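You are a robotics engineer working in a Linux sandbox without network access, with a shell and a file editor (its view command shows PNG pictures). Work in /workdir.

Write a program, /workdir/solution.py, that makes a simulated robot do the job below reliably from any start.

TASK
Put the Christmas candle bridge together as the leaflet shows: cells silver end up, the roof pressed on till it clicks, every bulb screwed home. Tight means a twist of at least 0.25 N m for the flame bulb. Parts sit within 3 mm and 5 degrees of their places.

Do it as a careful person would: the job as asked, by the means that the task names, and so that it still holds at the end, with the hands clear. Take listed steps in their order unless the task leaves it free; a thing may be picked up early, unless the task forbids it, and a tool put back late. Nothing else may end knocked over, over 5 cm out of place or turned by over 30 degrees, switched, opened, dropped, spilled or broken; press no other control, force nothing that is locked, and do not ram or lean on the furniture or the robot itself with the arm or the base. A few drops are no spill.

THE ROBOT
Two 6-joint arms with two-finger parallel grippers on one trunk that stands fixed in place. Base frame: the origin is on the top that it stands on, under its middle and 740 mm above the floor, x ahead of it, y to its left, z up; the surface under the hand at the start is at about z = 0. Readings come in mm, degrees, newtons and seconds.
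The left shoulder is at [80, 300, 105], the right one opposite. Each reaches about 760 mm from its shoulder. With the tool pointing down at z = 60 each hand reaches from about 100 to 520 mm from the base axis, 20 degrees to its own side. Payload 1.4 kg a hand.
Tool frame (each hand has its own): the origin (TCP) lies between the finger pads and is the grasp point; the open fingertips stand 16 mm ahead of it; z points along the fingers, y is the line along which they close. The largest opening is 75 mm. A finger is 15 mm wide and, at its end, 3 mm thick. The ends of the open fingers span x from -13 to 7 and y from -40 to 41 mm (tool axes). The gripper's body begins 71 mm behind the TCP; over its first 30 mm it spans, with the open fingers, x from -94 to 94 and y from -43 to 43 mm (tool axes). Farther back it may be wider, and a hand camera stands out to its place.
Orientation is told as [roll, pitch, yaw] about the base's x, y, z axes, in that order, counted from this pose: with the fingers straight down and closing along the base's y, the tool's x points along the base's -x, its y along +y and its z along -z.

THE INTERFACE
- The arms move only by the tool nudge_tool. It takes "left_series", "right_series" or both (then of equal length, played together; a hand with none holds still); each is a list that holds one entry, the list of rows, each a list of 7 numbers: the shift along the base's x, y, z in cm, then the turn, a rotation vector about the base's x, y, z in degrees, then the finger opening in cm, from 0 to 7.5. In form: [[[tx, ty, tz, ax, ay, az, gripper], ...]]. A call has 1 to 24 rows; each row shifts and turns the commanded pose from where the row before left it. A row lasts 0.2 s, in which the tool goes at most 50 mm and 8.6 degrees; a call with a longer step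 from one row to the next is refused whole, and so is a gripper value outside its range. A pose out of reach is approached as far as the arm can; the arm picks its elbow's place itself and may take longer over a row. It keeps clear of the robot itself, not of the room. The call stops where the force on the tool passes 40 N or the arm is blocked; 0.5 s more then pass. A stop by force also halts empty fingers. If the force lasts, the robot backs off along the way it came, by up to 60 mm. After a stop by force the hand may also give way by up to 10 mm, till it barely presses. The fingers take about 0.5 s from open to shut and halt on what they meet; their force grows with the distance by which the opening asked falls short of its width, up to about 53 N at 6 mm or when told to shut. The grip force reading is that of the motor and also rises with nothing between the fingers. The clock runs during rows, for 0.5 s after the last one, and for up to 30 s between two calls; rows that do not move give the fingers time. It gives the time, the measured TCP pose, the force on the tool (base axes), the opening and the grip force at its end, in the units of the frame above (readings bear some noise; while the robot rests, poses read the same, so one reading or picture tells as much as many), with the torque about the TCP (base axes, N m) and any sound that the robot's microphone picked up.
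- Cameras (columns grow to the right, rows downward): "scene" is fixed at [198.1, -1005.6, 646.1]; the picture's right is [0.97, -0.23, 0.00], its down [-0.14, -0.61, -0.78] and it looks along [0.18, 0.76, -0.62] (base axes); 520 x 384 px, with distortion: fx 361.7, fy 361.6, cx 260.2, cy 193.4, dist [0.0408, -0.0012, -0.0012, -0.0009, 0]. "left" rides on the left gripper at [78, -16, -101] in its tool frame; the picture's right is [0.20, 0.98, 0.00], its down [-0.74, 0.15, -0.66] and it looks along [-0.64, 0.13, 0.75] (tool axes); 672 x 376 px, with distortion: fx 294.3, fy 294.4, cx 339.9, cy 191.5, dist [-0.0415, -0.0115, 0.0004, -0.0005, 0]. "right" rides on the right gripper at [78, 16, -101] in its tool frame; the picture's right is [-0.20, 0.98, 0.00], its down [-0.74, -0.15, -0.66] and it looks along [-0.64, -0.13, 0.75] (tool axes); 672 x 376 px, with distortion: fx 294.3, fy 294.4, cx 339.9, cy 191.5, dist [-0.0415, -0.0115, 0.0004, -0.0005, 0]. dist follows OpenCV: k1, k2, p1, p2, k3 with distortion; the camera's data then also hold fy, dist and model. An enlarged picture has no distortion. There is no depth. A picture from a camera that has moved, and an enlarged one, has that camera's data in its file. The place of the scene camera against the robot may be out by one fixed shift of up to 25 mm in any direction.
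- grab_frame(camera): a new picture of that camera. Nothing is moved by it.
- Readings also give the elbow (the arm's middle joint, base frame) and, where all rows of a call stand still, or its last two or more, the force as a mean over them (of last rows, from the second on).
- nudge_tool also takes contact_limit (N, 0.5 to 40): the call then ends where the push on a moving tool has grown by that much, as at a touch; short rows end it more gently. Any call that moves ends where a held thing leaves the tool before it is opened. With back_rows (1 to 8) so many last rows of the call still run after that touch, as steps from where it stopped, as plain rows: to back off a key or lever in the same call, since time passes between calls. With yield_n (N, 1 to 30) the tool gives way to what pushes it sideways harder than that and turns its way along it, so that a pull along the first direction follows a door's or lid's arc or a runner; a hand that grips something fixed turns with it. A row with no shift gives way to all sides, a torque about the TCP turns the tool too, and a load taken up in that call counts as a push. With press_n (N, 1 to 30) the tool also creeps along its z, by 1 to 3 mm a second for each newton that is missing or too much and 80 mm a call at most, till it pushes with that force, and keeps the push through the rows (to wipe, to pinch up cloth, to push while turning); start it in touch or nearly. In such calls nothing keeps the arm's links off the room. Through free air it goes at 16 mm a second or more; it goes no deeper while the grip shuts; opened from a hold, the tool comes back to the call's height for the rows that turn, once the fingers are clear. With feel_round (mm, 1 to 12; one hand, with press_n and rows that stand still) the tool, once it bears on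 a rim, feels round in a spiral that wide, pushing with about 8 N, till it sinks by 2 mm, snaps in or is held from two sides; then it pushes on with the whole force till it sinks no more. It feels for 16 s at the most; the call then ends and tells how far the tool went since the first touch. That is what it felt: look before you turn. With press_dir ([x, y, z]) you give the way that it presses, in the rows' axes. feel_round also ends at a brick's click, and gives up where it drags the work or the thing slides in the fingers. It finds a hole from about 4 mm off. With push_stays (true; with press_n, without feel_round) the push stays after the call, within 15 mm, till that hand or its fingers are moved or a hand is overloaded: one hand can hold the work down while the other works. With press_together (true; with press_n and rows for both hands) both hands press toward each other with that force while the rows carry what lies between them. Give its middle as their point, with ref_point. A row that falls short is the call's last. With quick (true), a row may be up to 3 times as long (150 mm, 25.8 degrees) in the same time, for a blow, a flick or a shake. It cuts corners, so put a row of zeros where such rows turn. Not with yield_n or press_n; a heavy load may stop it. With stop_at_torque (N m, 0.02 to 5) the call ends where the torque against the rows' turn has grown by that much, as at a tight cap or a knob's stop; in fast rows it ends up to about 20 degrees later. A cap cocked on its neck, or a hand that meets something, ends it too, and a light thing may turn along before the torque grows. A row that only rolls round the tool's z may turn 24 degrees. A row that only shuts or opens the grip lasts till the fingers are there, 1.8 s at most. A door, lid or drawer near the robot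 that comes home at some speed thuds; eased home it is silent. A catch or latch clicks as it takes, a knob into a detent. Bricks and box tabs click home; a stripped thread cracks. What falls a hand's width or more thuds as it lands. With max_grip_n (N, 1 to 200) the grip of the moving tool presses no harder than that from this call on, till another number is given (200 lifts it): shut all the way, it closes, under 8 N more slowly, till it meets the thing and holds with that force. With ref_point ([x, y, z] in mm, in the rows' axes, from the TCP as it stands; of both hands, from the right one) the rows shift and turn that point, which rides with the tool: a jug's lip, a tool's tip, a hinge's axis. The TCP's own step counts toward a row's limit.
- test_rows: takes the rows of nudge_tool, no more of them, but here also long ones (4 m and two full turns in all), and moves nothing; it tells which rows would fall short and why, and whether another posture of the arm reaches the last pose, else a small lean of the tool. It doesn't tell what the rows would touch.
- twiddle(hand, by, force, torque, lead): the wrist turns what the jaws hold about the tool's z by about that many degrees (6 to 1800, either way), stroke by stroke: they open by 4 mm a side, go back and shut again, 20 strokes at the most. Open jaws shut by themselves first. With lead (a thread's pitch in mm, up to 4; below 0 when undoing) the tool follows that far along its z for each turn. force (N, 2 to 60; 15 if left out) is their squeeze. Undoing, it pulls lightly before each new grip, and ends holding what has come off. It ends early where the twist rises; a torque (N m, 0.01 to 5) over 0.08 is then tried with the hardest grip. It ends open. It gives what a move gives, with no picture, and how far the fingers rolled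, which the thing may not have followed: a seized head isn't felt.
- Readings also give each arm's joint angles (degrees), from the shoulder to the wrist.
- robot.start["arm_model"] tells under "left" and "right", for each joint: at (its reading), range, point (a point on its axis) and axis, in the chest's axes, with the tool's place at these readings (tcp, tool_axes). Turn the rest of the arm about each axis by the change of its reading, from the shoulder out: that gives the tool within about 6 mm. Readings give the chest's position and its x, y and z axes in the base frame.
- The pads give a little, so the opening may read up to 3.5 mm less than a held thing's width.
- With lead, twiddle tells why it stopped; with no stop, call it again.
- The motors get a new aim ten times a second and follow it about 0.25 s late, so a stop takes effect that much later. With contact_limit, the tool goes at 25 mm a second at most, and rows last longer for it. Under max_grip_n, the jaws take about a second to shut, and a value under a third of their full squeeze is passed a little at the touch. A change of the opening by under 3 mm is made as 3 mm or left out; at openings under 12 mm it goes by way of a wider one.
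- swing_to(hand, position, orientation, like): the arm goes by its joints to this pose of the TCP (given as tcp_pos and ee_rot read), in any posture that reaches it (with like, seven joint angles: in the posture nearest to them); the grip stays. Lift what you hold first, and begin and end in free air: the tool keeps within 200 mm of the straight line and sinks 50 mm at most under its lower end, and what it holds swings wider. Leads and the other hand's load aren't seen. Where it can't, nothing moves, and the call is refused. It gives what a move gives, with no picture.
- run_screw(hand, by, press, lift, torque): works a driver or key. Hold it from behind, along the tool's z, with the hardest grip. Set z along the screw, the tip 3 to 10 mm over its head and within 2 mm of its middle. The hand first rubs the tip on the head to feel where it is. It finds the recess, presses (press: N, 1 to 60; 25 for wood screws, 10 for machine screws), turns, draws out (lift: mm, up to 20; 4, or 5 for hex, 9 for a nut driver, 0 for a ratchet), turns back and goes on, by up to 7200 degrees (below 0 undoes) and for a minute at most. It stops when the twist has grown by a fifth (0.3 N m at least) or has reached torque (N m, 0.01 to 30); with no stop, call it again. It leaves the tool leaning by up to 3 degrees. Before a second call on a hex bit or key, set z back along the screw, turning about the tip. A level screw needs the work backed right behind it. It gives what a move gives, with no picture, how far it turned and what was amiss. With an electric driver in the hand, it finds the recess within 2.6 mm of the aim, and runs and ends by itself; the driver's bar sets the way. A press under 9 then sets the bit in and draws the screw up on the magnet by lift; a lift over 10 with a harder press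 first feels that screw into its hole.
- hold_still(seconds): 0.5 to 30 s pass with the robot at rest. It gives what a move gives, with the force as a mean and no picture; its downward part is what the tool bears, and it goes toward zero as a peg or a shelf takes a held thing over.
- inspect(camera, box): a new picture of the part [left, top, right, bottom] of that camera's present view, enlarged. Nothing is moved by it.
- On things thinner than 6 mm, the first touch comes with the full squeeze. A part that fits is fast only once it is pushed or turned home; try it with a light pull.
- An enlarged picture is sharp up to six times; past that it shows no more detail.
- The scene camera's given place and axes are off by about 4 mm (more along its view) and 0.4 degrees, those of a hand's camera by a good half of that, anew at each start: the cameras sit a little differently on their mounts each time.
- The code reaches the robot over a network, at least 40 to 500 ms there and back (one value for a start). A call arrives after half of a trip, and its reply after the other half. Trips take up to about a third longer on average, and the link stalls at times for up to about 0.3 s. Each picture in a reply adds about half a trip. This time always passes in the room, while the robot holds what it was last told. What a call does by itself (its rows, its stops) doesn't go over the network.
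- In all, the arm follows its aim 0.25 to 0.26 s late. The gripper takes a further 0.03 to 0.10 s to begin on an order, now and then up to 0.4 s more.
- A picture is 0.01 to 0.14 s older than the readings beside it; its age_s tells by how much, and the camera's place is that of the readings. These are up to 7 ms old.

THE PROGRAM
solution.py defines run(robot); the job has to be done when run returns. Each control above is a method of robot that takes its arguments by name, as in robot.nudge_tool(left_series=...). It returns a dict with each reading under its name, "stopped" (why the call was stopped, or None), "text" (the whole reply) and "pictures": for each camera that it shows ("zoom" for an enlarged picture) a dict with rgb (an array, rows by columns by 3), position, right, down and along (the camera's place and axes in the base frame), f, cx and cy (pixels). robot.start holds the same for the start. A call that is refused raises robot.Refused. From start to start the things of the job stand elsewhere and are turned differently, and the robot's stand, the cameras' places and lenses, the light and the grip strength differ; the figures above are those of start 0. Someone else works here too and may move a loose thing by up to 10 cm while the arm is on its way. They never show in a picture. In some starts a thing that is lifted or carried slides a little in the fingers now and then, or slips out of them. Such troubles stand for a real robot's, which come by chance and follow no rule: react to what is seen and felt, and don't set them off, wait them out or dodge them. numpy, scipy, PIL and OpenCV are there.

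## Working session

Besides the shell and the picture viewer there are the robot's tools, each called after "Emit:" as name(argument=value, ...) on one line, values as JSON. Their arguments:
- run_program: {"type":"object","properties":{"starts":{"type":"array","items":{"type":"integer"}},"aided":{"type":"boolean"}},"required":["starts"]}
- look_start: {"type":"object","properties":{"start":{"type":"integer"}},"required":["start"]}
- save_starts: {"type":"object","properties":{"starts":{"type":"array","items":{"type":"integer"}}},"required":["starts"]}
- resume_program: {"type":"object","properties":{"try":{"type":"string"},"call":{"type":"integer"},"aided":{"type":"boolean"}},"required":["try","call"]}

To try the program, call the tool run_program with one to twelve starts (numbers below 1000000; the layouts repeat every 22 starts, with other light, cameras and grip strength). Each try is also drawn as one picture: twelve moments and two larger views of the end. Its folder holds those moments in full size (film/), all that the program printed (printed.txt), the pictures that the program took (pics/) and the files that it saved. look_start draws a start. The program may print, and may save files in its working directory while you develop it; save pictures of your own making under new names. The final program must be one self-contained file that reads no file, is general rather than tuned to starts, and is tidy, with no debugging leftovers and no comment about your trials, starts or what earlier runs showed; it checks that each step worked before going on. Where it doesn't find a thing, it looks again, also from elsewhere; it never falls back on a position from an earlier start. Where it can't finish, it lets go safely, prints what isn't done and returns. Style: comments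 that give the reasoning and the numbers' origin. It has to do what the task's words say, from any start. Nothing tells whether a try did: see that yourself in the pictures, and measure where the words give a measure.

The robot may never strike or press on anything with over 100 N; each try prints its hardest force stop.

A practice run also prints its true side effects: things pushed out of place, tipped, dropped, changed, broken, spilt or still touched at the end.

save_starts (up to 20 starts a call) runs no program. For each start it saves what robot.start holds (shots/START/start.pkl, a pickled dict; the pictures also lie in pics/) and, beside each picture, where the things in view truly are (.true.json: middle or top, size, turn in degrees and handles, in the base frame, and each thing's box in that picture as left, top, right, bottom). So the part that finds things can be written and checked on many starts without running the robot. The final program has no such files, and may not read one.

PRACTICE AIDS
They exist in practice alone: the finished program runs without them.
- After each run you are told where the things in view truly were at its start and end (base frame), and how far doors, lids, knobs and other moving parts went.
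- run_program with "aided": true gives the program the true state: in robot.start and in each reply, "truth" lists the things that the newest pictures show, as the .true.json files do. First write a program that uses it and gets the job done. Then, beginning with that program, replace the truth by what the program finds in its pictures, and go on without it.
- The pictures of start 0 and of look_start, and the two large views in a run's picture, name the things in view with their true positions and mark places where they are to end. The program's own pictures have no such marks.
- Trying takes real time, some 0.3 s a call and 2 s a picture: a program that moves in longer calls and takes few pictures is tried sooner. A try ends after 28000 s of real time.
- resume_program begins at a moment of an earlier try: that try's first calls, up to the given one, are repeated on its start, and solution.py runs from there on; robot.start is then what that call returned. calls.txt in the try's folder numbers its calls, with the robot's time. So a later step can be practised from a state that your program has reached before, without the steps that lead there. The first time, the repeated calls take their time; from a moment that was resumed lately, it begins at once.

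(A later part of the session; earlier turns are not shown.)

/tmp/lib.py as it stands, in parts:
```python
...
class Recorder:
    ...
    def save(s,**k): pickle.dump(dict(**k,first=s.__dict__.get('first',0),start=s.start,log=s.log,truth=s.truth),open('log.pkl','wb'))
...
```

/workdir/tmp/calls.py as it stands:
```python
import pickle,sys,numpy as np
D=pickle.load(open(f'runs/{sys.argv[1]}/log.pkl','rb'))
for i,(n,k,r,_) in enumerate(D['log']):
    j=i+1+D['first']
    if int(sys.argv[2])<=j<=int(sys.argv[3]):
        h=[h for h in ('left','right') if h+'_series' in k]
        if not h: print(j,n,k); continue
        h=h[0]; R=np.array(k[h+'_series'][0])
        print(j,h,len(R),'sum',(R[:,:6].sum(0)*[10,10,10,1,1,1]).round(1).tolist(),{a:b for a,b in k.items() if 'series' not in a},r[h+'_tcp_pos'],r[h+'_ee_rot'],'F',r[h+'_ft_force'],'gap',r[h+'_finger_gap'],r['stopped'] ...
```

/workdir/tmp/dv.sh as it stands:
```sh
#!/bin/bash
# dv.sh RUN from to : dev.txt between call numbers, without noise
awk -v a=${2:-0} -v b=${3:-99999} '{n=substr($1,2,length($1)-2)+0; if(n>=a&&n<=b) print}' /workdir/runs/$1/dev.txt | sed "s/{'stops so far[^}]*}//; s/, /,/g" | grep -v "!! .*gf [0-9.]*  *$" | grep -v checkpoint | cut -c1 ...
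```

View /workdir/tmp/a.png

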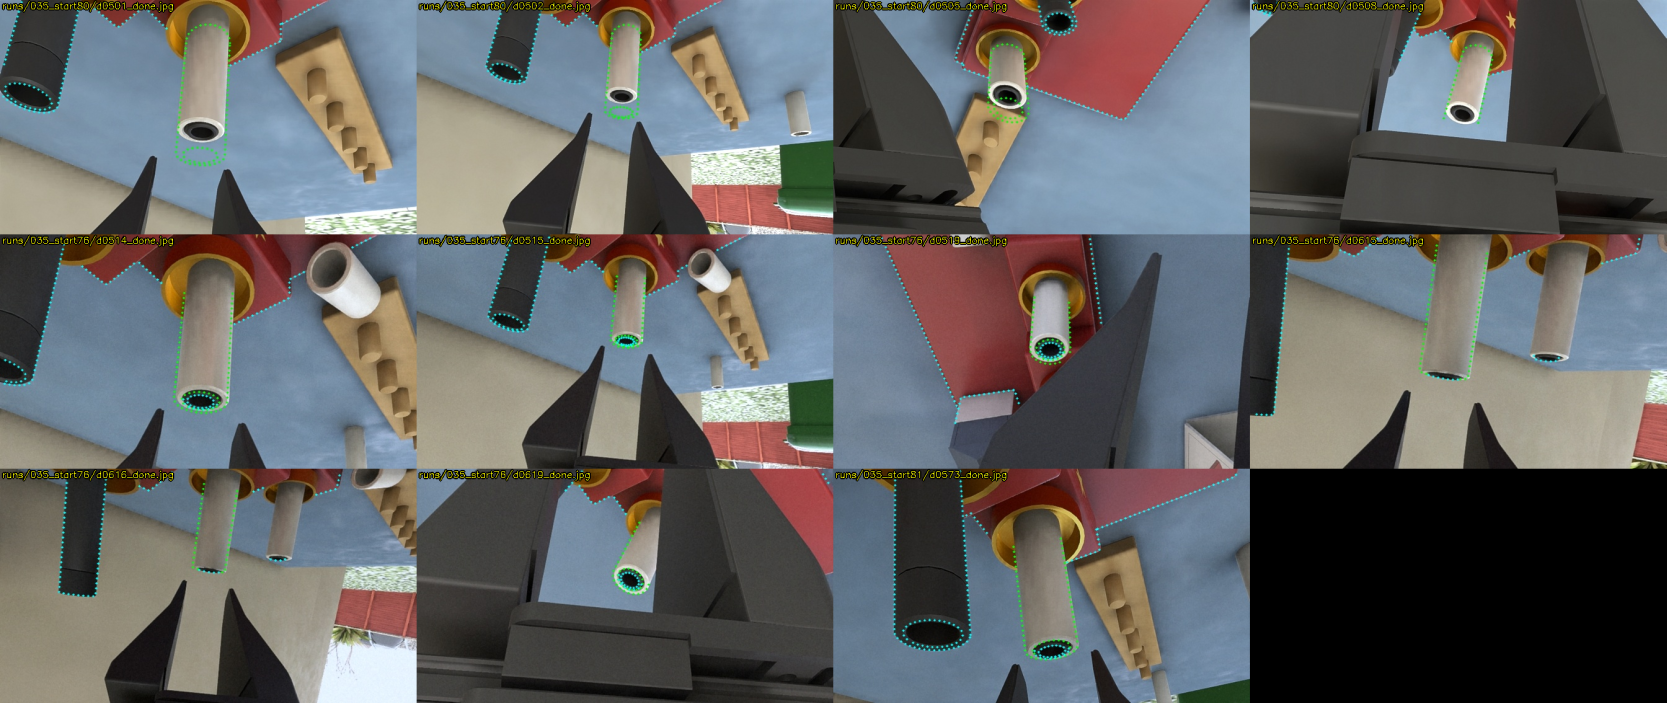

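```bash
cd /workdir && cat src/a_base.py | sed -n 60,180p; sed -n 1,130p src/b_track.py
```

```text
def cross(a, b):
    return a[..., [1, 2, 0]] * b[..., [2, 0, 1]] - a[..., [2, 0, 1]] * b[..., [1, 2, 0]]


def angle(a, b):
    return math.atan2(norm(cross(a, b)), float(np.dot(a, b)))


def wrap(a):
    return (a + math.pi) % (2 * math.pi) - math.pi


def turn_between(a, b):
    """The smallest rotation that takes direction a to direction b."""
    n = cross(a, b)
    if norm(n) < 1e-9:
        n = cross(a, EX if abs(a[0]) < 0.9 else EY)
    return rot(unit(n) * angle(a, b))


def shifted(T, d):
    return pose(T[..., :3, 3] + d, T[..., :3, :3])


def turned(T, v, about):
    """T turned by the rotation vector v about a point."""
    return pose(about, rot(v)) @ shifted(T, -np.asarray(about))


def moved(T, step):
    """T shifted by step[:3] and turned about its own origin by step[3:]."""
    return pose(T[:3, 3] + step[:3], rot(step[3:]) @ T[:3, :3])


def gap(A, B):
    """The step that leads from pose A to pose B."""
    return np.concatenate([B[:3, 3] - A[:3, 3], rotvec(B[:3, :3] @ A[:3, :3].T)])


def on_table(x, y, yaw=0.0):
    return pose((x, y, 0), rot(EZ * yaw))


def yaw_of(T):
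    return math.atan2(T[1, 0], T[0, 0])


DOWN = np.diag([-1.0, 1.0, -1.0])


def tool_axes(heading, lean=0.0):
    """Tool axes: the hand's camera looks toward `heading`, and the fingers lean that way from straight down."""
    return rot(np.multiply.outer(heading, EZ)) @ rot(np.multiply.outer(lean, -EY)) @ DOWN


def read_pose(reply, hand):
    roll, pitch, yaw = np.radians(reply[hand + "_ee_rot"])
    return pose(reply[hand + "_tcp_pos"], rot(EZ * yaw) @ rot(EY * pitch) @ rot(EX * roll) @ DOWN)


# ---------------------------------------------------------------- kinematics

class Chain:
    """One arm's kinematics. The link lengths are those of robot.start["arm_model"] folded back to zero angles.

    Its third joint never moves and is left out. All methods also take stacks."""
    SHOULDER, UPPER, FORE, WRIST, REACH, OFFSET = 20.0, 264.0, (-60.0, 245.0), 74.0, 166.3, 44.0

    def __init__(self, start, hand):
        model = start["arm_model"][hand]
        self.sign = 1.0 if hand == "right" else -1.0
        self.foot = np.array([*model["point"][0][:2], start["chest position"][2]]).round()
        self.limits = np.radians(np.delete(np.array(model["range"], float), 2, axis=0))

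    def frames(self, q):
        """The tool's pose, and a point on and the direction of each joint's axis."""
        s, q = self.sign, np.asarray(q)[..., None]
        q1, q2, q3, q4, q5, q6 = (q[..., k, :] for k in range(6))
        out, n = np.cos(q1) * EX + s * np.sin(q1) * EY, np.cos(q1) * EY - s * np.sin(q1) * EX

        def tipped(a):
            return out * np.sin(a) + EZ * np.cos(a), out * np.cos(a) - EZ * np.sin(a)

        shoulder = self.foot + self.SHOULDER * out
        elbow = shoulder + self.UPPER * tipped(q2)[0]
        u, v = tipped(q2 + q3)
        wrist = elbow + self.FORE[1] * u + self.FORE[0] * v
        u, v = tipped(q2 + q3 + q4)
        centre = wrist + self.WRIST * u
        z = u * np.sin(q5) + s * n * np.cos(q5)
        w = cross(z, v)
        x, y = v * np.cos(q6) + s * w * np.sin(q6), w * np.cos(q6) - s * v * np.sin(q6)
        return (pose(centre + self.REACH * z + self.OFFSET * x, np.stack([x, y, z], -1)),
                np.stack([self.foot + 0 * n, shoulder, elbow, wrist, centre, centre], -2),
                np.stack([s * EZ + 0 * n, n, n, n, s * v, s * z], -2))

    def forward(self, q):
        return self.frames(q)[0]

    def inverse(self, T, strict=False):
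        """Joint angles with the elbow up, limits unchecked. Out of reach they are the nearest, or NaN if `strict`."""
        s = self.sign
        x, y, z = (T[..., :3, k] for k in range(3))
        centre = T[..., :3, 3] - self.REACH * z - self.OFFSET * x - self.foot
        q1 = np.arctan2(centre[..., 1], centre[..., 0])
        c, d = np.cos(q1), np.sin(q1)
        z_out, z_across = z[..., 0] * c + z[..., 1] * d, z[..., 1] * c - z[..., 0] * d
        pitch = np.arctan2(z_out, z[..., 2]) % (2 * math.pi)
        q5 = np.arctan2(np.hypot(z_out, z[..., 2]), s * z_across)
        r = np.hypot(centre[..., 0], centre[..., 1]) - self.WRIST * np.sin(pitch) - self.SHOULDER
        h = centre[..., 2] - self.WRIST * np.cos(pitch)
        fore = math.hypot(*self.FORE)
        bend = (r * r + h * h - self.UPPER ** 2 - fore ** 2) / (2 * self.UPPER * fore)
        bend = np.arccos(np.where(strict & (np.abs(bend) > 1), np.nan, bend.clip(-1, 1)))
        q2 = np.arctan2(r, h) - np.arctan2(fore * np.sin(bend), self.UPPER + fore * np.cos(bend))
        q3 = bend - math.atan2(*self.FORE)
        v = np.stack([c * np.cos(pitch), d * np.cos(pitch), -np.sin(pitch)], -1)
        q6 = s * np.arctan2(-(y * v).sum(-1), (x * v).sum(-1))
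        return np.stack([s * q1, q2, q3, wrap(pitch - q2 - q3), q5, q6], -1)


# ---------------------------------------------------------------- shapes

class Solid:
    """A convex piece of a thing: corners for its outline, faces for what it hides."""

    def __init__(self, corners, colour=None, coarse=None):
        self.corners, self.colour = np.array(corners, float), colour
        faces = ConvexHull(self.corners if coarse is None else coarse).equations
        self.faces = np.unique(faces.round(4), axis=0)
        self.centre = (self.corners.min(0) + self.corners.max(0)) / 2
        self.radius = np.linalg.norm(self.corners - self.centre, axis=1).max()

    def entry(self, eye, rays):
        """After how many of its own lengths each ray from the eye enters this solid; infinite if it passes by."""
        rate, room = rays @ self.faces[:, :3].T, -(self.faces[:, :3] @ eye + self.faces[:, 3])
        t = room / np.where(np.abs(rate) < 1e-9, 1e-9, rate)
        enter, leave = np.where(rate < 0, t, 0).max(1), np.where(rate >= 0, t, np.inf).min(1)
        return np.where(enter < leave, enter, np.inf)

    def hides(self, eye, X):
        """Which points lie behind this solid by more than 1 mm, seen from the eye."""
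        return self.entry(eye, X - eye) < 1 - 1.0 / np.linalg.norm(X - eye, axis=1)

    def distance(self, X):
        """A lower bound of the points' distance from the solid; below zero inside."""
        return (X @ self.faces[:, :3].T + self.faces[:, 3]).max(-1)


class Rim:
    """A round edge, seen from the side that `facing` points to along z; if it lies in a hollow, through that one's `mouth`."""

    def __init__(self, centre, radius, colour, facing=1, mouth=None):
        self.centre, self.radius, self.colour, self.facing = np.array(centre, float), radius, colour, facing
        self.corners, self.mouth = ring(radius, 0, 48) + centre, mouth

    def frames(self, eye, X):
        """Which of the points are seen through this rim."""
        through = X + (eye - X) * (self.centre[2] - X[:, 2:]) / (eye[2] - X[:, 2:])
        return np.linalg.norm(through - self.centre, axis=1) < self.radius - 0.7


def slab(lo, hi):
    """A box to keep clear of: its pose, half sizes and the radius of its upright edges."""
    lo, hi = np.array(lo, float), np.array(hi, float)
    return pose((lo + hi) / 2), (hi - lo) / 2 - (2, 2, 0), 2.0


def rod(radius, a, b):
    a, b = np.array(a, float), np.array(b, float)
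    return pose((a + b) / 2, turn_between(EZ, b - a)), EZ * norm(b - a) / 2, radius


def ring(radius, z, n):
    a = np.arange(n) * 2 * math.pi / n
    return np.c_[radius * np.cos(a), radius * np.sin(a), np.full(n, float(z))]


def lathe(profile, colour=None, at=(0, 0, 0)):
    """A turned solid from (radius, z) pairs."""
    fine, coarse = (np.vstack([ring(r, z, n) for r, z in profile]) + at for n in (40, 12))
    return Solid(fine, colour, coarse)


def block(lo, hi, colour=None, bevel=0.0):
    lo, hi = np.array(lo, float), np.array(hi, float)
    signs = np.array([[i, j, k] for i in (-1, 1) for j in (-1, 1) for k in (-1, 1)])
    sharp = (lo + hi) / 2 + signs * (hi - lo) / 2
    if not bevel:
        return Solid(sharp, colour)
    fan = np.array([unit([i, j, k]) for i in (0, 1) for j in (0, 1) for k in (0, 1) if i + j + k])
    return Solid(np.vstack([c + bevel * s * (fan - 1) for c, s in zip(sharp, signs)]), colour, sharp)


# ---------------------------------------------------------------- pictures

def feature(rgb, colour):
    """A measure that is higher on a thing of this colour than on what surrounds it; ratios, so light matters little."""
    r, g, b = rgb[..., 0] + 4, rgb[..., 1] + 4, rgb[..., 2] + 4
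    if colour == "any":
        return 0 * r
    if colour == "red":
        return np.clip((1 - np.maximum(g, b) / r - 0.3) / 0.3, 0, 1)
    if colour in ("dark", "slate"):
        return -np.log(np.maximum(np.maximum(r, g), b))
    if colour == "white":
        return np.log(np.minimum(np.minimum(r, g), b)) - 3 * np.clip(b / r - 1, 0, 0.3)
    if colour == "yellow":
        return np.clip((1 - b / g - 0.05) / 0.6, -0.2, 1)
    if colour == "wood":
        return np.clip((1 - b / g + 0.15) / 0.45, 0, 1)
    if colour == "green":
        return np.clip(1 - r / g, -0.8, 0.5) - np.log(b)  # a cell's shiny edges mirror the table, but darker
    return 0.7 * np.log(g) - np.clip(np.log(b / r) / 0.35, 0, 1)


HAND_FOCUS, TABLE_BLUE = 294.3, np.array([107.0, 130.0, 151.0])


def balance(data):
    """Gains that take out a camera's cast and brightness; the bluest fifth of what is not dark is the table."""
    rgb = data["rgb"][::3, ::3].reshape(-1, 3) + 1.0
    rgb = rgb[rgb[:, 1] > 60]
    blue = np.log(rgb[:, 2] / rgb[:, 0])
    return TABLE_BLUE / np.median(rgb[np.abs(blue - np.percentile(blue, 85)) < 0.07], 0)


class Picture:
    """An undistorted picture; T is the camera's pose (right, down, along) as well as it is known."""
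    maps = {}

    def __init__(self, data, gains=(1, 1, 1)):
        rgb = np.ascontiguousarray(data["rgb"])
        self.h, self.w = rgb.shape[:2]
        self.f, self.c = float(data["f"]), np.array([data["cx"], data["cy"]], float)
        if "dist" in data:
            key = (self.w, self.f, *self.c, *data["dist"])
            if key not in self.maps:
                K, flat = ([[self.f, 0, self.c[0]], [0, fy, self.c[1]], [0, 0, 1]] for fy in (data["fy"], self.f))
                self.maps[key] = cv2.initUndistortRectifyMap(np.array(K), np.array(data["dist"], float), None,
                                                             np.array(flat), (self.w, self.h), cv2.CV_32FC1)
            rgb = cv2.remap(rgb, *self.maps[key], cv2.INTER_CUBIC, borderMode=cv2.BORDER_REPLICATE)
            self.c -= 0.64  # so that whole and enlarged pictures of one view lie on each other
        self.rgb, self.enlarged = rgb * np.array(gains, np.float32), "dist" not in data
        u, _, v = np.linalg.svd(np.array([data["right"], data["down"], data["along"]], float).T)
        self.given = pose(data["position"], u @ v)
        self.T = self.given
        self.covered = np.zeros((self.h, self.w), np.uint8)
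```

```bash
cd /workdir && sed -n 130,377p src/b_track.py; cat src/c_things.py
```

```text
    def pixels(self, C):
        return self.c + self.f * C[..., :2] / np.maximum(C[..., 2:], 1.0)

    def project(self, X):
        return self.pixels(apply(inv(self.T), X))

    def scale(self, X):
        """Pixels to a millimetre at the point X."""
        return self.f / max((X - self.T[:3, 3]) @ self.T[:3, 2], 0.5 * norm(X - self.T[:3, 3]), 1.0)

    def window(self, uv, half, scale):
        """A square part of this view to draw in, and the affine map that leads there."""
        view, corner = copy.copy(self), np.round(uv - half)
        view.f, view.c = self.f * scale, (self.c - corner) * scale
        view.w = view.h = int(2 * half * scale) + 1
        return view, np.c_[np.eye(2), -corner] * scale

    def rays(self, uv):
        d = (np.asarray(uv, float) - self.c) / self.f
        return np.concatenate([d, np.ones_like(d[..., :1])], -1) @ self.T[:3, :3].T

    def on_level(self, uv, z):
        d = self.rays(uv)
        return self.T[:3, 3] + d * (z - self.T[2, 3]) / np.minimum(d[..., 2:], -1e-3)

    def shows(self, uv, border=3):
        """Which pixels lie in the picture and are not covered by the hand's own fingers."""
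        u, v = np.round(uv[..., 0]).astype(int), np.round(uv[..., 1]).astype(int)
        ok = (u >= border) & (v >= border) & (u < self.w - border) & (v < self.h - border)
        return ok & (self.covered[np.clip(v, 0, self.h - 1), np.clip(u, 0, self.w - 1)] == 0)

    def outline(self, corners, T):
        """The outline of a convex solid at pose T, as points in the camera's axes; None if it is out of sight."""
        C = apply(inv(self.T) @ T, corners)
        near = 0.3 * np.linalg.norm(C, axis=1).min() + 1
        front = C[:, 2] > near
        if front.sum() < 3:
            return None
        if not front.all():
            a, b = C[front][::1 + front.sum() // 30, None], C[~front][None, ::1 + (~front).sum() // 30]
            cut = a + (b - a) * (a[..., 2:] - near) / (a[..., 2:] - b[..., 2:])
            C = np.vstack([C[front], cut.reshape(-1, 3)])
        uv = self.pixels(C)
        if (uv.max(0) < 0).any() or (uv.min(0) > (self.w, self.h)).any():
            return None
        return C[cv2.convexHull(uv.astype(np.float32), returnPoints=False).ravel()]

    def paint(self, mask, solids, T, value=1, margin=0):
        for s in solids:
            C = self.outline(s.corners, T) if isinstance(s, Solid) else None
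            if C is not None:
                uv = self.pixels(C).clip(-8e3, 8e3) + margin
                cv2.fillConvexPoly(mask, np.round(uv * 8).astype(np.int32), value, shift=3)
        return mask

    def blank(self):
        return np.zeros((self.h, self.w), np.uint8)

    def grown(self, mask, by):
        """The mask made wider by so many pixels of a whole picture, or narrower if that is below zero."""
        kernel = cv2.getStructuringElement(cv2.MORPH_ELLIPSE, (2 * round(abs(by) * self.f / HAND_FOCUS) + 1,) * 2)
        return (cv2.dilate if by > 0 else cv2.erode)(mask.astype(np.uint8), kernel)

    def shades(self):
        """Which pixels have the colour of each kind of thing, after the table's blue was balanced to TABLE_BLUE."""
        r, g, b = np.moveaxis(cv2.GaussianBlur(self.rgb, (0, 0), 0.7) + 4, -1, 0)
        red = np.maximum(g, b) < 0.62 * r
        green = (r + b < 1.76 * g) & (r < 0.8 * g) & (b < 1.08 * g)
        gold = (b < 0.56 * g) & ~red & (r > 0.85 * g)
        wood = (b < 0.82 * g) & ~gold & ~red & (r > g)
        return dict(red=red, green=green, gold=gold, wood=wood, warm=gold | wood | (red & (b < 0.6 * g)),
                    cell=green | ((b > 0.72 * r) & (b < 1.2 * r) & (g > 72)),
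                    table=(b > 1.25 * r) & ~green & (g > 60), white=(b > 0.87 * r) & (b < 1.17 * r) & (g > 72),
                    dark=(b > r) & (b < 1.32 * r) & (g < 105))


# ---------------------------------------------------------------- fitting a model's edges to pictures

def edge_points(pic, pieces, T, others, spacing):
    """Points (thing's axes), outward normals (picture) and colours of the edges that the camera can see."""
    to_thing = inv(T) @ pic.T
    eye = to_thing[:3, 3]
    found, polygons = [], {}
    for k, s in enumerate(pieces):
        if isinstance(s, Rim) and s.facing * unit(eye - s.centre)[2] < 0.25:
            continue
        C = pic.outline(s.corners, T) if s.colour else None
        if C is None or len(C) < 3:
            continue
        uv = pic.pixels(C)
        if isinstance(s, Solid):
            polygons[k] = uv
        side = np.roll(uv, -1, 0) - uv
        length = np.linalg.norm(side, axis=1) + 1e-9
        ends = np.cumsum(length)
        at = np.arange(spacing / 2, ends[-1], min(spacing, ends[-1] / 16))
        i = np.searchsorted(ends, at)
        j = (i + 1) % len(C)
        t = (1 - (ends[i] - at) / length[i])[:, None]
        t = t * C[i, 2:] / (t * C[i, 2:] + (1 - t) * C[j, 2:])
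        P, n = C[i] + t * (C[j] - C[i]), np.c_[side[i, 1], -side[i, 0]] / length[i, None]
        p = pic.pixels(P)
        ok = pic.shows(p + 2 * n) & pic.shows(p - 2 * n)
        found.append((apply(to_thing, P[ok]), p[ok], n[ok], np.full(ok.sum(), k)))
    if not found:
        return np.zeros((0, 3)), np.zeros((0, 2)), np.zeros((0, 2)), np.zeros(0, int)
    X, uv, n, owner = (np.concatenate(a) for a in zip(*found))
    keep = np.ones(len(X), bool)
    # An outline in front of another piece of its own colour does not show.
    for colour in {pieces[k].colour for k in polygons}:
        same = [k for k in polygons if pieces[k].colour == colour]
        if len(same) > 1:
            mask = pic.blank()
            for k in same:
                cv2.fillConvexPoly(mask, np.round(polygons[k].clip(-8e3, 8e3) * 8).astype(np.int32), 1, shift=3)
            u, v = np.round(uv + 2.5 * n).astype(int).clip(0, (pic.w - 1, pic.h - 1)).T
            keep &= ~(np.isin(owner, same) & (mask[v, u] > 0))
    sunk = [k for k, s in enumerate(pieces) if isinstance(s, Rim) and s.mouth]
    for k in sunk:
        keep[owner == k] &= pieces[k].mouth.frames(eye, X[owner == k])
    for solids, S in [(pieces, T), *others]:
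        M = inv(S) @ T
        e, Y = apply(M, eye), apply(M, X)
        rays = (Y - e) / np.linalg.norm(Y - e, axis=1)[:, None]
        for k, s in enumerate(solids):
            if isinstance(s, Solid):
                d = s.centre - e
                near = keep & (d @ d - (rays @ d) ** 2 < s.radius ** 2)
                if solids is pieces:
                    near &= ~np.isin(owner, sunk + [k])
                if near.any():
                    keep[near] = ~s.hides(e, Y[near])
    return X[keep], uv[keep], n[keep], owner[keep]


def find_edges(pic, uv, n, colours, reach):
    """For each point, how far along its normal the colour's edge lies, and whether one was found."""
    steps = np.arange(-reach - 3, reach + 4)
    at = (uv[:, None] + steps[None, :, None] * n[:, None]).astype(np.float32)
    along = np.c_[-n[:, 1], n[:, 0]].astype(np.float32)[:, None]
    rgb = sum(cv2.remap(pic.rgb, at + k * along, None, cv2.INTER_LINEAR, borderMode=cv2.BORDER_REPLICATE)
              for k in (-1, 0, 1)) / 3
    F = np.zeros(rgb.shape[:2], np.float32)
    for colour in set(colours):
        rows = colours == colour
        F[rows] = feature(rgb[rows], colour)

    def drop(values):
        return (values[:, 1:-5] + values[:, 2:-4] - values[:, 4:-2] - values[:, 5:-1]) / 2

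    fall = np.minimum(drop(F), 0.9) + 0.05 * (F[:, 2:-4] - F[:, 4:-2])
    # From close by any sharp step will do for an edge; so too for the roof, which may be lighter than its own shadow.
    if pic.enlarged or "slate" in colours:
        change = np.linalg.norm(drop(np.log(rgb + 4)), axis=-1)
        fall = np.maximum(fall, np.minimum(2.2 * change, 0.17 + 0.3 * change))
    fall = fall * pic.shows(at[:, 5:-1]) * pic.shows(at[:, 1:-5])
    best = np.argmax(fall * (1 - 0.5 * (steps[3:-3] / (reach + 1)) ** 2), 1)
    rows = np.arange(len(uv))
    # The share of the inner colour in the pixels across the edge places it to a fraction of a pixel.
    window = rgb[rows[:, None], best[:, None] + np.arange(7)]
    inner, outer = window[:, :2].mean(1), window[:, 5:].mean(1)
    step = inner - outer
    share = np.einsum("nkc,nc->nk", window[:, 1:6] - outer[:, None], step) / ((step * step).sum(1)[:, None] + 1e-3)
    good = (fall[rows, best] > 0.17) & (np.linalg.norm(step, axis=1) > 7)
    return best - reach - 2.5 + share.clip(-0.1, 1.1).sum(1), good


class Fit:
    """A fitted pose: info is the inverse covariance of (shift, turn about the thing's origin) in base axes."""

    def __init__(self, T, info, hits, total):
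        self.T, self.info, self.hits, self.total = T, info, hits, total
        self.share = hits / max(total, 1)


def fit_edges(views, pieces, T, doubt, reaches, begin=None):
    """Move a model until its edges lie on those in the pictures.

    views holds (picture, what else stands in it); doubt is the covariance of the pose given; reaches are the search
    widths, from coarse to fine. Their unit is a pixel, or 0.2 mm if that is more: the models are no better."""
    start, prior, T = T, np.linalg.inv(doubt), T if begin is None else begin
    names = np.array([str(s.colour) for s in pieces])
    info, hits, total = np.zeros((6, 6)), 0, 0
    for reach in reaches:
        J, miss, total = [], [], 0
        for pic, others in views:
            grain = max(1.0, 0.2 * pic.scale(T[:3, 3]))
            X, uv, n, owner = edge_points(pic, pieces, T, others, 4 * grain)
            total += len(X)
            if len(X) == 0:
                continue
            d, good = find_edges(pic, uv, n, names[owner], round(reach * grain))
            arm = X[good] @ T[:3, :3].T
            C = apply(inv(pic.T), arm + T[:3, 3])
            g = np.c_[n[good], -(n[good] * C[:, :2]).sum(1) / C[:, 2]] * pic.f / C[:, 2:] @ pic.T[:3, :3].T
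            J.append(np.c_[g / grain, cross(arm, g) / grain, np.ones(len(g))])
            miss.append(d[good] / grain)
        if sum(len(m) for m in miss) < 6:
            return Fit(T, np.zeros((6, 6)), 0, total)
        J, miss = np.vstack(J), np.concatenate(miss)
        away = gap(start, T)
        move = np.zeros(7)
        for scale in np.geomspace(reach, max(0.2 * reach, 0.7), 5):
            r = miss - J @ move
            # Neighbouring edge points share their errors, so many count for little more than twenty.
            w = 1 / (1 + (r / scale) ** 2) ** 2 / max(0.5, 0.1 * reach) ** 2 / (1 + len(r) / 20)
            # The seventh unknown lets blur move all edges in or out by half a unit, which is then not taken for depth.
            full = (J * w[:, None]).T @ J + np.diag([0] * 6 + [1 / 0.5 ** 2])
            move = np.linalg.solve(full + np.pad(prior, (0, 1)), J.T @ (w * miss) - np.r_[prior @ away, 0])
        info = full[:6, :6] - np.outer(full[:6, 6], full[6, :6]) / full[6, 6]
        T = moved(T, move[:6])
        hits = int((np.abs(miss - J @ move) < 1.3).sum())
    return Fit(T, info, hits, total)


def match_outline(pic, kind, votes, uv, extent):
    """Resting poses within `extent` pixels of uv whose outline suits the votes (1 for, -1 against), with scores up to 1.

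    The best of each rest and half turn is given, best first."""
    size = kind.radius * pic.scale(pic.on_level(uv, 20))
    view, warp = pic.window(uv, 1.5 * size + extent, min(1.0, (14 + kind.radius / 6) / size))
    field = cv2.warpAffine(votes, warp, (view.w, view.h))
    trim = [s for s in kind.pieces if s.colour != kind.pieces[0].colour and s.centre[2] > kind.pieces[0].centre[2]]
    best = {}
    for k, (rest, period) in enumerate(kind.rests):
        centre = apply(rest, kind.pieces[0].centre)
        X = pic.on_level(uv, centre[2])
        for yaw in np.arange(0, period + 1e-3 * (period == 0), min(15 * DEG, 20 / kind.radius)):
            T = pose(X, rot(EZ * yaw)) @ shifted(rest, -centre)
            inner = view.paint(view.paint(view.blank(), kind.body, T), trim, T, 0)
            outer = cv2.dilate(inner, np.ones((3, 3), np.uint8), iterations=3)
            if inner.sum() < 8:
                continue
            u, v, w, h = cv2.boundingRect(outer)
            outer -= cv2.dilate(inner, np.ones((3, 3), np.uint8))
            stencil = (inner / inner.sum() - outer / max(outer.sum(), 1)).astype(np.float32)[v:v + h, u:u + w] / 2
            _, score, _, corner = cv2.minMaxLoc(cv2.matchTemplate(field, stencil, cv2.TM_CCORR))
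            if score > best.get((k, yaw // math.pi), (0, 0))[1]:
                best[k, yaw // math.pi] = shifted(T, view.on_level(view.project(X) + corner - (u, v), centre[2]) - X), score
    return sorted(best.values(), key=lambda match: -match[1])


def spread(shift, turn, R=np.eye(3)):
    """The covariance of a pose from standard errors (mm, degrees) along the axes R."""
    B = np.kron(np.eye(2), R)
    return B @ np.diag(np.r_[np.ones(3) * shift, np.ones(3) * turn * DEG] ** 2) @ B.T


# ---------------------------------------------------------------- the things (sizes fitted to enlarged pictures, mm)

class Kind:
    """A kind of thing, with its origin in the middle of its foot and z up its axis.

    pieces are what it shows, close what it shows when enlarged, prisms what it takes up, and shade its colour class.
    Each rest is a way that it can lie on the table: a pose, and the turn about the upright after which it looks the
    same again (0: it is round)."""

    def __init__(self, name, count, shade, pieces, prisms, rests, close=None):
        self.name, self.count, self.shade, self.pieces, self.prisms = name, count, shade, pieces, prisms
        self.rests, self.seats = rests, ()
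        self.close = self.on_bridge = close or pieces
        self.body = [s for s in pieces if s.colour in (pieces[0].colour, "silver")]
        corners = np.vstack([s.corners for s in pieces])
        self.low, self.high = corners.min(0), corners.max(0)
        self.centre, self.radius = (self.low + self.high) / 2, norm(self.high - self.low) / 2
        rng, body = np.random.default_rng(0), pieces[0]
        self.face = np.prod(np.sort(np.ptp(body.corners, axis=0))[1:])
        a, b = body.corners[rng.integers(len(body.corners), size=(2, 48))]
        self.inside = body.centre + 0.85 * (a + rng.random((48, 1)) * (b - a) - body.centre)

    def balls_at(self, T):
        """Balls that fill it out when it is carried at the pose T."""
        size = self.high - self.low
        r = size.min() / 2
        counts = np.ceil((size - 2 * r) / r - 0.1).astype(int) + 1
        X = np.stack(np.meshgrid(*map(np.linspace, self.low + r, self.high - r, counts)), -1).reshape(-1, 3)
        if self.rests[0][1] == 0 and size[0] > size[2]:
            X = ring(size[0] / 2 - r, r, 12)
        return np.c_[apply(T, X), np.full(len(X), r * 1.1)]


def lowest(kind, T):
    return min(apply(T, s.corners)[:, 2].min() for s in kind.pieces)


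def lying(radius):
    return pose((0, 0, radius), rot(EY * math.pi / 2))


def holder(name, half, height, seats, more, prisms=()):
    lo, hi = (-half[0], -half[1], 0), (*half, height)
    kind = Kind(name, 1, "wood", [block(lo, hi, "wood", 1), *more], [slab(lo, hi), *prisms], [(pose(), math.pi)])
    kind.seats = seats
    return kind


# The bridge's axes: origin on the table under the middle post, x away from the cottage, y along the row.
STEPS = [np.array([0.0, 72.0 * k, 88.0 - 24.0 * abs(k)]) for k in range(-2, 3)]
POST, PLATE_TOP, EAVES, LIP = 66.0, 17.8, 45.4, 52.0
COTTAGE = np.array([-69.8, 0, 0])
CELL_HOLES = [COTTAGE + (0, y, LIP) for y in (-16, 16)]

RED_PARTS = [block((-97, -189, 1.1), (29, 189, PLATE_TOP), "red", 1.5)] + [
    block((-23.3, y - 35.4, 14), (23.3, y + 35.4, z), "red", 1.5) for _, y, z in STEPS]
WHITE_PARTS = [block(COTTAGE + (-20.8, -33.9, PLATE_TOP), COTTAGE + (20.8, 33.9, EAVES), "white"),
               block(COTTAGE + (-17.4, -30.2, EAVES), COTTAGE + (17.4, 30.2, LIP), "white")]
BRIDGE = Kind("bridge", 1, "red",
              RED_PARTS + WHITE_PARTS + [lathe([(7, 0), (7, POST)], "dark", s) for s in STEPS]
              + [Rim(s + EZ * POST, 5.5, "dark") for s in STEPS] + [Rim(c, 7.6, "dark") for c in CELL_HOLES],
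              [slab(s.corners.min(0), s.corners.max(0)) for s in RED_PARTS + WHITE_PARTS]
              + [rod(7, s, s + EZ * POST) for s in STEPS], [(pose(), 2 * math.pi)])

# From afar the sides of a cell's silver end only mirror their surroundings.
CELL_SHAFT, CELL_END = lathe([(6.9, 0), (6.9, 33.4)], "green"), [(6.9, 48.1), (6.4, 48.8)]
CELL = Kind("cell", 2, "cell", [CELL_SHAFT, lathe([(6.9, 33.4), (6.9, 47.6)]), lathe([(6.9, 47.6), *CELL_END], "silver")],
            [rod(7, (0, 0, 0), (0, 0, 50))], [(pose(), 0), (lying(7), 2 * math.pi)],
            [CELL_SHAFT, lathe([(6.9, 33.4), *CELL_END], "silver")])
ROOF = Kind("roof", 1, "dark",
            [Solid([(x, y, z) for x, z in ((-21.2, 0), (21.2, 0), (-21.2, 24.3), (21.2, 24.3), (0, 40.7))
                    for y in (-34.2, 34.2)], "slate")],
            [slab((-21.2, -34.2, 0), (21.2, 34.2, 29)), slab((-13, -34.2, 0), (13, 34.2, 41))], [(pose(), math.pi)])
DISH_WALL, DISH_MOUTH = [(16, 0), (20.85, 1.9), (20.9, 12)], Rim((0, 0, 12), 19.04, "any")
DISH_RIMS = [Rim((0, 0, 12), 20.9, "yellow"), DISH_MOUTH, Rim((0, 0, 3), 7.78, "any", mouth=DISH_MOUTH)]
DISH = Kind("dish", 5, "warm", [lathe(DISH_WALL, "yellow")], [rod(21, (0, 0, 0), (0, 0, 12))], [(pose(), 0)],
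            [lathe(DISH_WALL, "yellow"), *DISH_RIMS])
DISH.on_bridge = [lathe(DISH_WALL), *DISH_RIMS[:2]]  # there its wall mirrors the red
SLEEVE = Kind("sleeve", 5, "white",
              [lathe([(10.85, 0.4), (10.85, 61.6)], "white"), Rim((0, 0, 61.8), 7.7, "dark"), Rim((0, 0, 0.2), 7.7, "dark", -1)],
              [rod(11, (0, 0, 0), (0, 0, 62))], [(pose(), 0), (lying(11), math.pi)])
GLASS = lathe([(7.1, 9.6), (9.5, 13.8), (10.3, 20), (10.3, 27.7), (7.8, 37.6), (4.9, 45), (1.25, 54)], "yellow")
THREAD = [(2.8, 0.35), (4.26, 2), (4.26, 9.6)]
BULB = Kind("bulb", 5, "warm", [GLASS, lathe(THREAD)],
            [rod(4.5, (0, 0, 0), (0, 0, 54)), rod(10.4, (0, 0, 10), (0, 0, 33)), rod(8.5, (0, 0, 33), (0, 0, 44))],
            [(lying(10.3), 2 * math.pi)], [GLASS, lathe(THREAD, "silver")])
BULB.on_bridge = BULB.pieces
PARTS = (CELL, ROOF, DISH, SLEEVE, BULB)

ROW = 47.8 * np.arange(-2, 3)
HOLDERS = (holder("bulb strip", (22, 119), 17.8, [(BULB, (0, y, 9)) for y in ROW], [Rim((0, y, 17.8), 4.9, "dark") for y in ROW]),
           holder("peg strip", (21.4, 119), 11.8, [(SLEEVE, (0, y, 12)) for y in ROW],
                  [lathe([(6.4, 11.8), (6.4, 33.1)], "wood", (0, y, 0)) for y in ROW], [rod(6.5, (0, y, 0), (0, y, 33.5)) for y in ROW]),
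           holder("cell block", (19.9, 42), 22.1, [(CELL, (0, y, 5)) for y in (-21, 21)],
                  [Rim((0, y, 22.1), 7.7, "dark") for y in (-21, 21)]))
BULB_STRIP, PEG_STRIP = HOLDERS[:2]

# The leaflet stands like a tent; its origin is in the middle of the front edge. Sizes include 8 mm to spare.
LEAFLET = Kind("leaflet", 1, "white", [Solid([(x, y, z) for x, z in ((-8, 0), (148, 273), (160, 273), (260, 0))
                                             for y in (-221, 221)])],
               [(pose((0, 0, 0), rot(EY * 30 * DEG)) @ T, half, r) for T, half, r in [slab((-7, -221, -10), (60, 221, 312))]]
               + [slab((120, -221, 0), (260, 221, 200))], [(pose(), 2 * math.pi)])
TABLE = np.array([(-470, -690), (350, 690)])  # in the bridge's axes; a wall stands behind its far edge

# A finger's sections: z, the x of its two edges, and the y of its two faces counted from the pad.
FINGER = np.array([(16, 6.5, -5.6, -0.1, 2.9), (-10.1, 7, -27.3, 0.5, 6.8), (-53.9, 8, -55.3, 2.8, 24), (-70, 8.4, -72, 2, 24)])
LINK = Kind("stretch of an arm", 0, None, [lathe([(30, -42), (46, -15), (46, 15), (30, 42)])], [], [])
CARRIAGE = [block((-94, -46, -100), (16, 46, -66))]


def fingers(opening):
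    pieces = []
    for side in (-1, 1):
        cuts = [[(x, side * (opening / 2 + y), z) for x in (near, far) for y in (inner, outer)]
                for z, near, far, inner, outer in FINGER]
        pieces += [Solid(cuts[0] + cuts[1], "dark"), Solid(cuts[1] + cuts[2] + cuts[3], "dark")]
    return pieces
```

```bash
cd /workdir && W=150 tmp/dv.sh 035_start76 925 965;  W=150 tmp/dv.sh 035_start76 1055 1080; W=150 tmp/dv.sh 035_start76 1295 1320; W=150 tmp/dv.sh 035_start80 1176 1182; cat tmp/raw.py; ./py tmp/calls.py 035_start76 946 951; ./py tmp/calls.py 035_start80 1177 1182
```

```text
[925]   swing [0.8,0.2,-1.1] tilt [0.3,-0.1] F[-1.0,0.5,0.9] M[0.0,0.08,-0.02] gap 19.7 gf 19.3  
[926]   swing [1.6,-0.7,-2.7] tilt [0.6,-0.2] F[-3.4,1.7,1.1] M[0.03,-0.02,-0.03] gap 19.7 gf 19.1  
[927]   swing [0.4,-0.4,-6.0] tilt [1.2,-0.4] F[-5.6,3.5,0.1] M[-0.02,-0.2,0.05] gap 19.8 gf 19.3  
[928]   sight [0.0,-0.5,-5.0] tilt [1.0,-0.5] 71/75 26/28 
[931]   examine bulb 2 101/115 72/111 [-0.1,0.4,4.5] [-0.9,2.1] bridge [0.9,2.6,0.2]
[931] strokes left lean 40 stroke 110
[934]   examine bulb 2 108/112 77/109 [-0.6,0.3,4.3] [-0.5,0.2] bridge [1.0,2.5,0.2]
[938]   twist -110 F[-7.0,2.2,0.5] M[0.09,-0.35,0.01] gap 19.8 gf 30.3  
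[941]   examine bulb 2 108/115 56/92 [-0.2,0.4,4.1] [0.3,2.4] bridge [0.4,2.3,0.4]
[946]   twist -110 F[-5.9,3.4,4.7] M[0.1,-0.02,0.04] gap 19.8 gf 30.7  
[950] TROUBLE the bridge is not where it was ['screw','gauge','examine','view']
[951] search (array([407.42111216,-16.22499808,157.17228853]),) {'least': 1,'most': 6}
[960] searched cell:0 roof:0 dish:0 sleeve:0 bulb:2 bulb strip:1 peg strip:1 cell block:1
[960] == bulb 2
[960] strokes left lean 45 stroke 120
[963]   examine bulb 2 107/114 61/79 [-0.6,0.4,2.8] [-0.2,0.2] bridge [1.0,2.3,0.4]
[1055]   sight [-1.3,0.9,6.6] tilt [-0.6,1.0] 76/77 36/40 
[1057]   sight [0.3,-0.5,5.3] tilt [-0.8,0.8] 78/80 34/36 
[1059]   sight [-0.7,0.8,3.1] tilt [-0.6,0.5] 76/80 33/36 
[1061]   sight [0.1,-0.1,3.9] tilt [-0.6,0.6] 76/80 33/38 
[1062]   swing [0.5,-0.1,-1.9] tilt [-0.1,-0.1] F[-3.2,3.5,-0.2] M[-0.08,0.05,0.02] gap 19.8 gf 19.5  
[1063]   swing [-0.4,0.3,-4.8] tilt [0.4,-0.4] F[-4.2,4.5,-1.8] M[-0.12,-0.15,0.03] gap 19.8 gf 19.4  
[1064]   sight [-0.3,-0.5,-4.8] tilt [0.2,-0.3] 64/67 18/20 
[1068] TROUBLE the bridge is not where it was ['attempt','let_go','examine','view']
[1069]   examine bulb 4 96/103 61/98 [-0.8,0.7,3.5] [0.4,-0.3] bridge [2.8,1.8,-0.6]
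[1069] strokes left lean 25 stroke 110
[1072]   examine bulb 4 107/107 88/132 [-0.7,0.0,3.1] [3.0,2.2] bridge [2.0,1.5,-0.1]
[1076]   twist -110 F[-0.4,0.1,6.4] M[0.11,-0.04,0.05] gap 19.6 gf 29.9  
[1079]   examine bulb 4 108/110 73/93 [-0.6,0.6,3.7] [0.8,-2.2] bridge [1.8,1.3,0.1]
[1298]   twist -37 F[3.5,-0.4,6.2] M[-0.07,0.07,0.38] gap 19.7 gf 40.5  
[1299]   twist -37 F[-0.1,-5.6,-0.1] M[0.01,0.09,0.42] gap 19.6 gf 40.5  
[1302]   examine bulb 3 103/103 0/38 [1.5,-3.7,-0.1] [1.1,0.0] bridge [-1.4,4.5,0.7]
[1306]   twist -37 F[4.0,-0.2,5.8] M[-0.21,0.09,0.67] gap 19.8 gf 50.7  
[1310] TROUBLE the bridge is not where it was ['screw','gauge','examine','view']
[1311] search (array([401.30190434, 49.23003642,174.52737558]),) {'least': 1,'most': 6}
[1313] searched cell:0 roof:0 dish:0 sleeve:0 bulb:0 bulb strip:1 peg strip:1 cell block:1
[1313] == bulb 3
[1313] strokes right lean 45 stroke 110
[1317]   examine bulb 3 96/114 34/50 [1.1,-0.3,0.2] [0.0,-0.8] bridge [-0.3,0.9,-0.0]
[1176]   SLID [-1.0,-0.2,1.1,0.4,-4.7,-0.5]
[1176]   taken [-1.8,-0.2,2.1,3.1,-8.4,1.7] 90/107 F[0.2,2.0,-1.8] M[0.05,0.02,-0.05] gap 19.8 gf 15.9  
[1176] thread bulb 1 lean 47
[1181] TROUBLE the bridge is not where it was ['thread','approach','sight','view']
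[1182] lay [209.0,-40.0,32.0]
# raw.py RUN n1 n2 ... : the raw pictures of those calls as one sheet
from dev import *
run=sys.argv[1]; D=loadlog(run); f=D.get('first',0); ims=[]
for n in map(int,sys.argv[2:]):
    r=D['log'][n-1-f][2]; p=list(r['pictures'].values())[0]; ims.append(cv2.resize(np.ascontiguousarray(p['rgb'][...,::-1]),(525,295),interpolation=cv2.INTER_CUBIC))
sheet(ims,'tmp/a.png',3,1,labels=sys.argv[2:])
946 left 18 sum [10.5, 1.8, -0.4, 2.7, -3.2, -110.1] {} [412.4, -25.4, 158.6] [4.6, -41.9, -104.5] F [-5.9, 3.4, 4.7] gap 19.8 
947 left 1 sum [-0.3, 0.2, 6.0, 0.0, 0.0, 0.0] {} [412.7, -25.6, 159.5] [4.5, -41.6, -105.1] F [-5.9, 3.6, 0.0] gap 19.7 
948 left 3 sum [0.0, 0.0, 0.0, 0.0, 0.0, 0.0] {'max_grip_n': 200} [413.0, -26.3, 160.7] [4.8, -41.7, -105.4] F [-4.1, 2.3, -2.4] gap 30.7 
949 inspect {'camera': 'left', 'box': [164, 73, 512, 268]}
950 grab_frame {'camera': 'left'}
951 left 6 sum [-1.5, 1.6, 35.6, -0.1, 0.3, -0.0] {} [412.6, -24.8, 197.3] [5.0, -41.7, -105.4] F [-5.2, 3.1, -2.6] gap 30.7 
1177 right 24 sum [202.7, 80.9, 93.6, 73.0, -71.5, -111.4] {} [364.4, -124.5, 148.5] [-13.4, -43.3, -13.2] F [0.9, 1.6, 0.2] gap 19.8 
1178 right 6 sum [37.3, -9.1, 23.0, 8.6, -9.8, -13.1] {} [403.4, -130.6, 173.9] [5.4, -48.4, -40.6] F [-1.3, -0.9, -0.3] gap 19.8 
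1179 grab_frame {'camera': 'right'}
1180 inspect {'camera': 'right', 'box': [95, 1, 551, 256]}
1181 grab_frame {'camera': 'right'}
1182 right 3 sum [-1.7, -0.6, 10.1, -0.3, 0.6, 0.2] {} [402.7, -131.5, 183.7] [4.9, -48.4, -40.3] F [-2.7, -2.3, -2.6] gap 19.8 
```

```bash
cd /workdir && ./py tmp/raw.py 035_start76 949 950 1067 1068 1309 1310 && cp tmp/a.png tmp/b.png && ./py tmp/raw.py 035_start80 1179 1180 1181 && python3 -c "
from PIL import Image
a=Image.open('tmp/b.png');b=Image.open('tmp/a.png');c=Image.new('RGB',(a.width,a.height+b.height));c.paste(a,(0,0));c.paste(b,(0,a.height));c.save('tmp/a.png')"; W=150 tmp/dv.sh 035_start76 1215 1345
```

```text
[1215]   swing [2.6,-0.1,5.9] tilt [-1.1,-1.0] F[0.2,1.8,-1.9] M[0.05,0.01,-0.02] gap 19.7 gf 19.1  
[1216]   sight [3.3,-0.6,5.8] tilt [-1.3,-0.9] 75/78 17/29 
[1218]   sight [-0.1,-0.7,4.7] tilt [-1.1,-0.6] 75/80 17/31 
[1219]   swing [-0.3,-0.6,1.7] tilt [-0.8,-0.3] F[-2.1,-5.0,-3.1] M[0.01,-0.03,0.01] gap 19.7 gf 19.0  
[1220]   swing [-0.4,-0.8,-1.8] tilt [-0.7,0.0] F[-1.3,-3.6,-2.8] M[-0.04,-0.06,0.01] gap 19.7 gf 18.6  
[1221]   swing [-0.1,-0.5,-3.0] tilt [-0.6,0.1] F[-1.8,-1.4,1.0] M[-0.04,-0.02,0.01] gap 19.7 gf 19.0  
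[1222]   sight [-0.3,-0.3,-3.0] tilt [-0.5,0.2] 69/74 9/11 
[1225]   examine bulb 3 110/116 26/44 [-0.5,-0.9,4.0] [-0.6,-0.0] bridge [1.3,2.9,0.0]
[1225] strokes right lean 45 stroke 110
[1228]   examine bulb 3 86/115 52/70 [1.5,-0.4,4.1] [-0.0,-1.5] bridge [1.0,2.4,0.4]
[1233]   twist -110 F[-0.7,-1.9,1.0] M[0.08,0.16,0.1] gap 19.7 gf 31.2  
[1236]   examine bulb 3 112/115 31/42 [-0.2,-1.2,5.2] [-0.5,0.1] bridge [0.9,3.4,0.4]
[1240]   twist -110 F[-1.9,-4.0,0.7] M[-0.09,0.06,0.06] gap 19.7 gf 31.2  
[1243]   examine bulb 3 101/104 29/39 [-0.5,-1.6,4.9] [-0.7,0.2] bridge [1.1,3.7,0.5]
[1247]   twist -110 F[-1.3,-1.9,4.1] M[-0.04,0.2,0.1] gap 19.7 gf 30.7  
[1250]   examine bulb 3 108/115 33/41 [-0.1,-0.8,4.2] [-0.2,-0.1] bridge [0.4,3.3,0.5]
[1254]   twist -110 F[-2.0,-4.5,2.9] M[-0.11,0.19,0.07] gap 19.8 gf 30.6  
[1257]   examine bulb 3 95/100 31/39 [-0.2,-1.0,3.2] [-0.1,0.3] bridge [0.1,3.3,0.6]
[1261]   twist -110 F[-2.8,-5.4,2.4] M[-0.16,0.15,0.06] gap 19.8 gf 30.9  
[1264]   examine bulb 3 111/115 30/42 [-0.0,-1.0,2.9] [-1.7,0.3] bridge [-0.2,3.6,0.6]
[1268]   twist -110 F[-2.4,-4.8,1.2] M[-0.09,0.16,0.06] gap 19.8 gf 31.0  
[1271]   examine bulb 3 108/113 29/41 [-0.0,-0.9,2.2] [0.6,-0.4] bridge [-0.4,3.9,0.7]
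[1275]   twist -110 F[-1.7,-4.2,1.4] M[-0.11,0.16,0.04] gap 19.8 gf 31.0  
[1278]   examine bulb 3 112/114 17/26 [-0.0,-1.4,1.5] [0.9,-0.3] bridge [-1.1,4.4,0.6]
[1282]   twist -110 F[-1.8,-4.9,2.3] M[-0.1,0.21,0.02] gap 19.8 gf 30.5  
[1285]   examine bulb 3 77/114 29/38 [-0.5,-1.0,0.4] [-2.5,0.7] bridge [-1.4,4.5,0.7]
[1289]   twist -37 F[2.5,-2.7,8.0] M[-0.01,0.06,0.24] gap 19.8 gf 31.2  
[1290]   twist -37 F[0.7,-3.2,0.5] M[-0.03,0.06,0.34] gap 19.6 gf 29.6  
[1293]   examine bulb 3 112/114 0/0 [1.3,-2.8,-0.2] [1.0,-0.0] bridge [-1.4,4.5,0.7]
[1298]   twist -37 F[3.5,-0.4,6.2] M[-0.07,0.07,0.38] gap 19.7 gf 40.5  
[1299]   twist -37 F[-0.1,-5.6,-0.1] M[0.01,0.09,0.42] gap 19.6 gf 40.5  
[1302]   examine bulb 3 103/103 0/38 [1.5,-3.7,-0.1] [1.1,0.0] bridge [-1.4,4.5,0.7]
[1306]   twist -37 F[4.0,-0.2,5.8] M[-0.21,0.09,0.67] gap 19.8 gf 50.7  
[1310] TROUBLE the bridge is not where it was ['screw','gauge','examine','view']
[1311] search (array([401.30190434, 49.23003642,174.52737558]),) {'least': 1,'most': 6}
[1313] searched cell:0 roof:0 dish:0 sleeve:0 bulb:0 bulb strip:1 peg strip:1 cell block:1
[1313] == bulb 3
[1313] strokes right lean 45 stroke 110
[1317]   examine bulb 3 96/114 34/50 [1.1,-0.3,0.2] [0.0,-0.8] bridge [-0.3,0.9,-0.0]
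[1322]   twist -37 F[2.9,2.0,4.9] M[-0.1,0.1,0.31] gap 19.7 gf 31.0  
[1323]   twist -37 F[-2.3,-5.2,-0.6] M[0.05,-0.01,0.35] gap 19.7 gf 30.7  
[1326]   examine bulb 3 108/116 30/37 [0.4,-0.7,1.2] [-0.0,0.0] bridge [-1.5,0.8,-0.2]
[1330]   twist -37 F[3.0,-0.7,5.6] M[-0.05,-0.01,0.54] gap 19.7 gf 41.0  
[1333]   examine bulb 3 102/105 27/34 [0.8,-0.3,1.1] [0.8,0.8] bridge [-0.8,0.1,-0.4]
[1342] VERDICT ['green cell []']
[1342] done 18 troubles 4 calls 1342 t 2374.3 cpu 90
```

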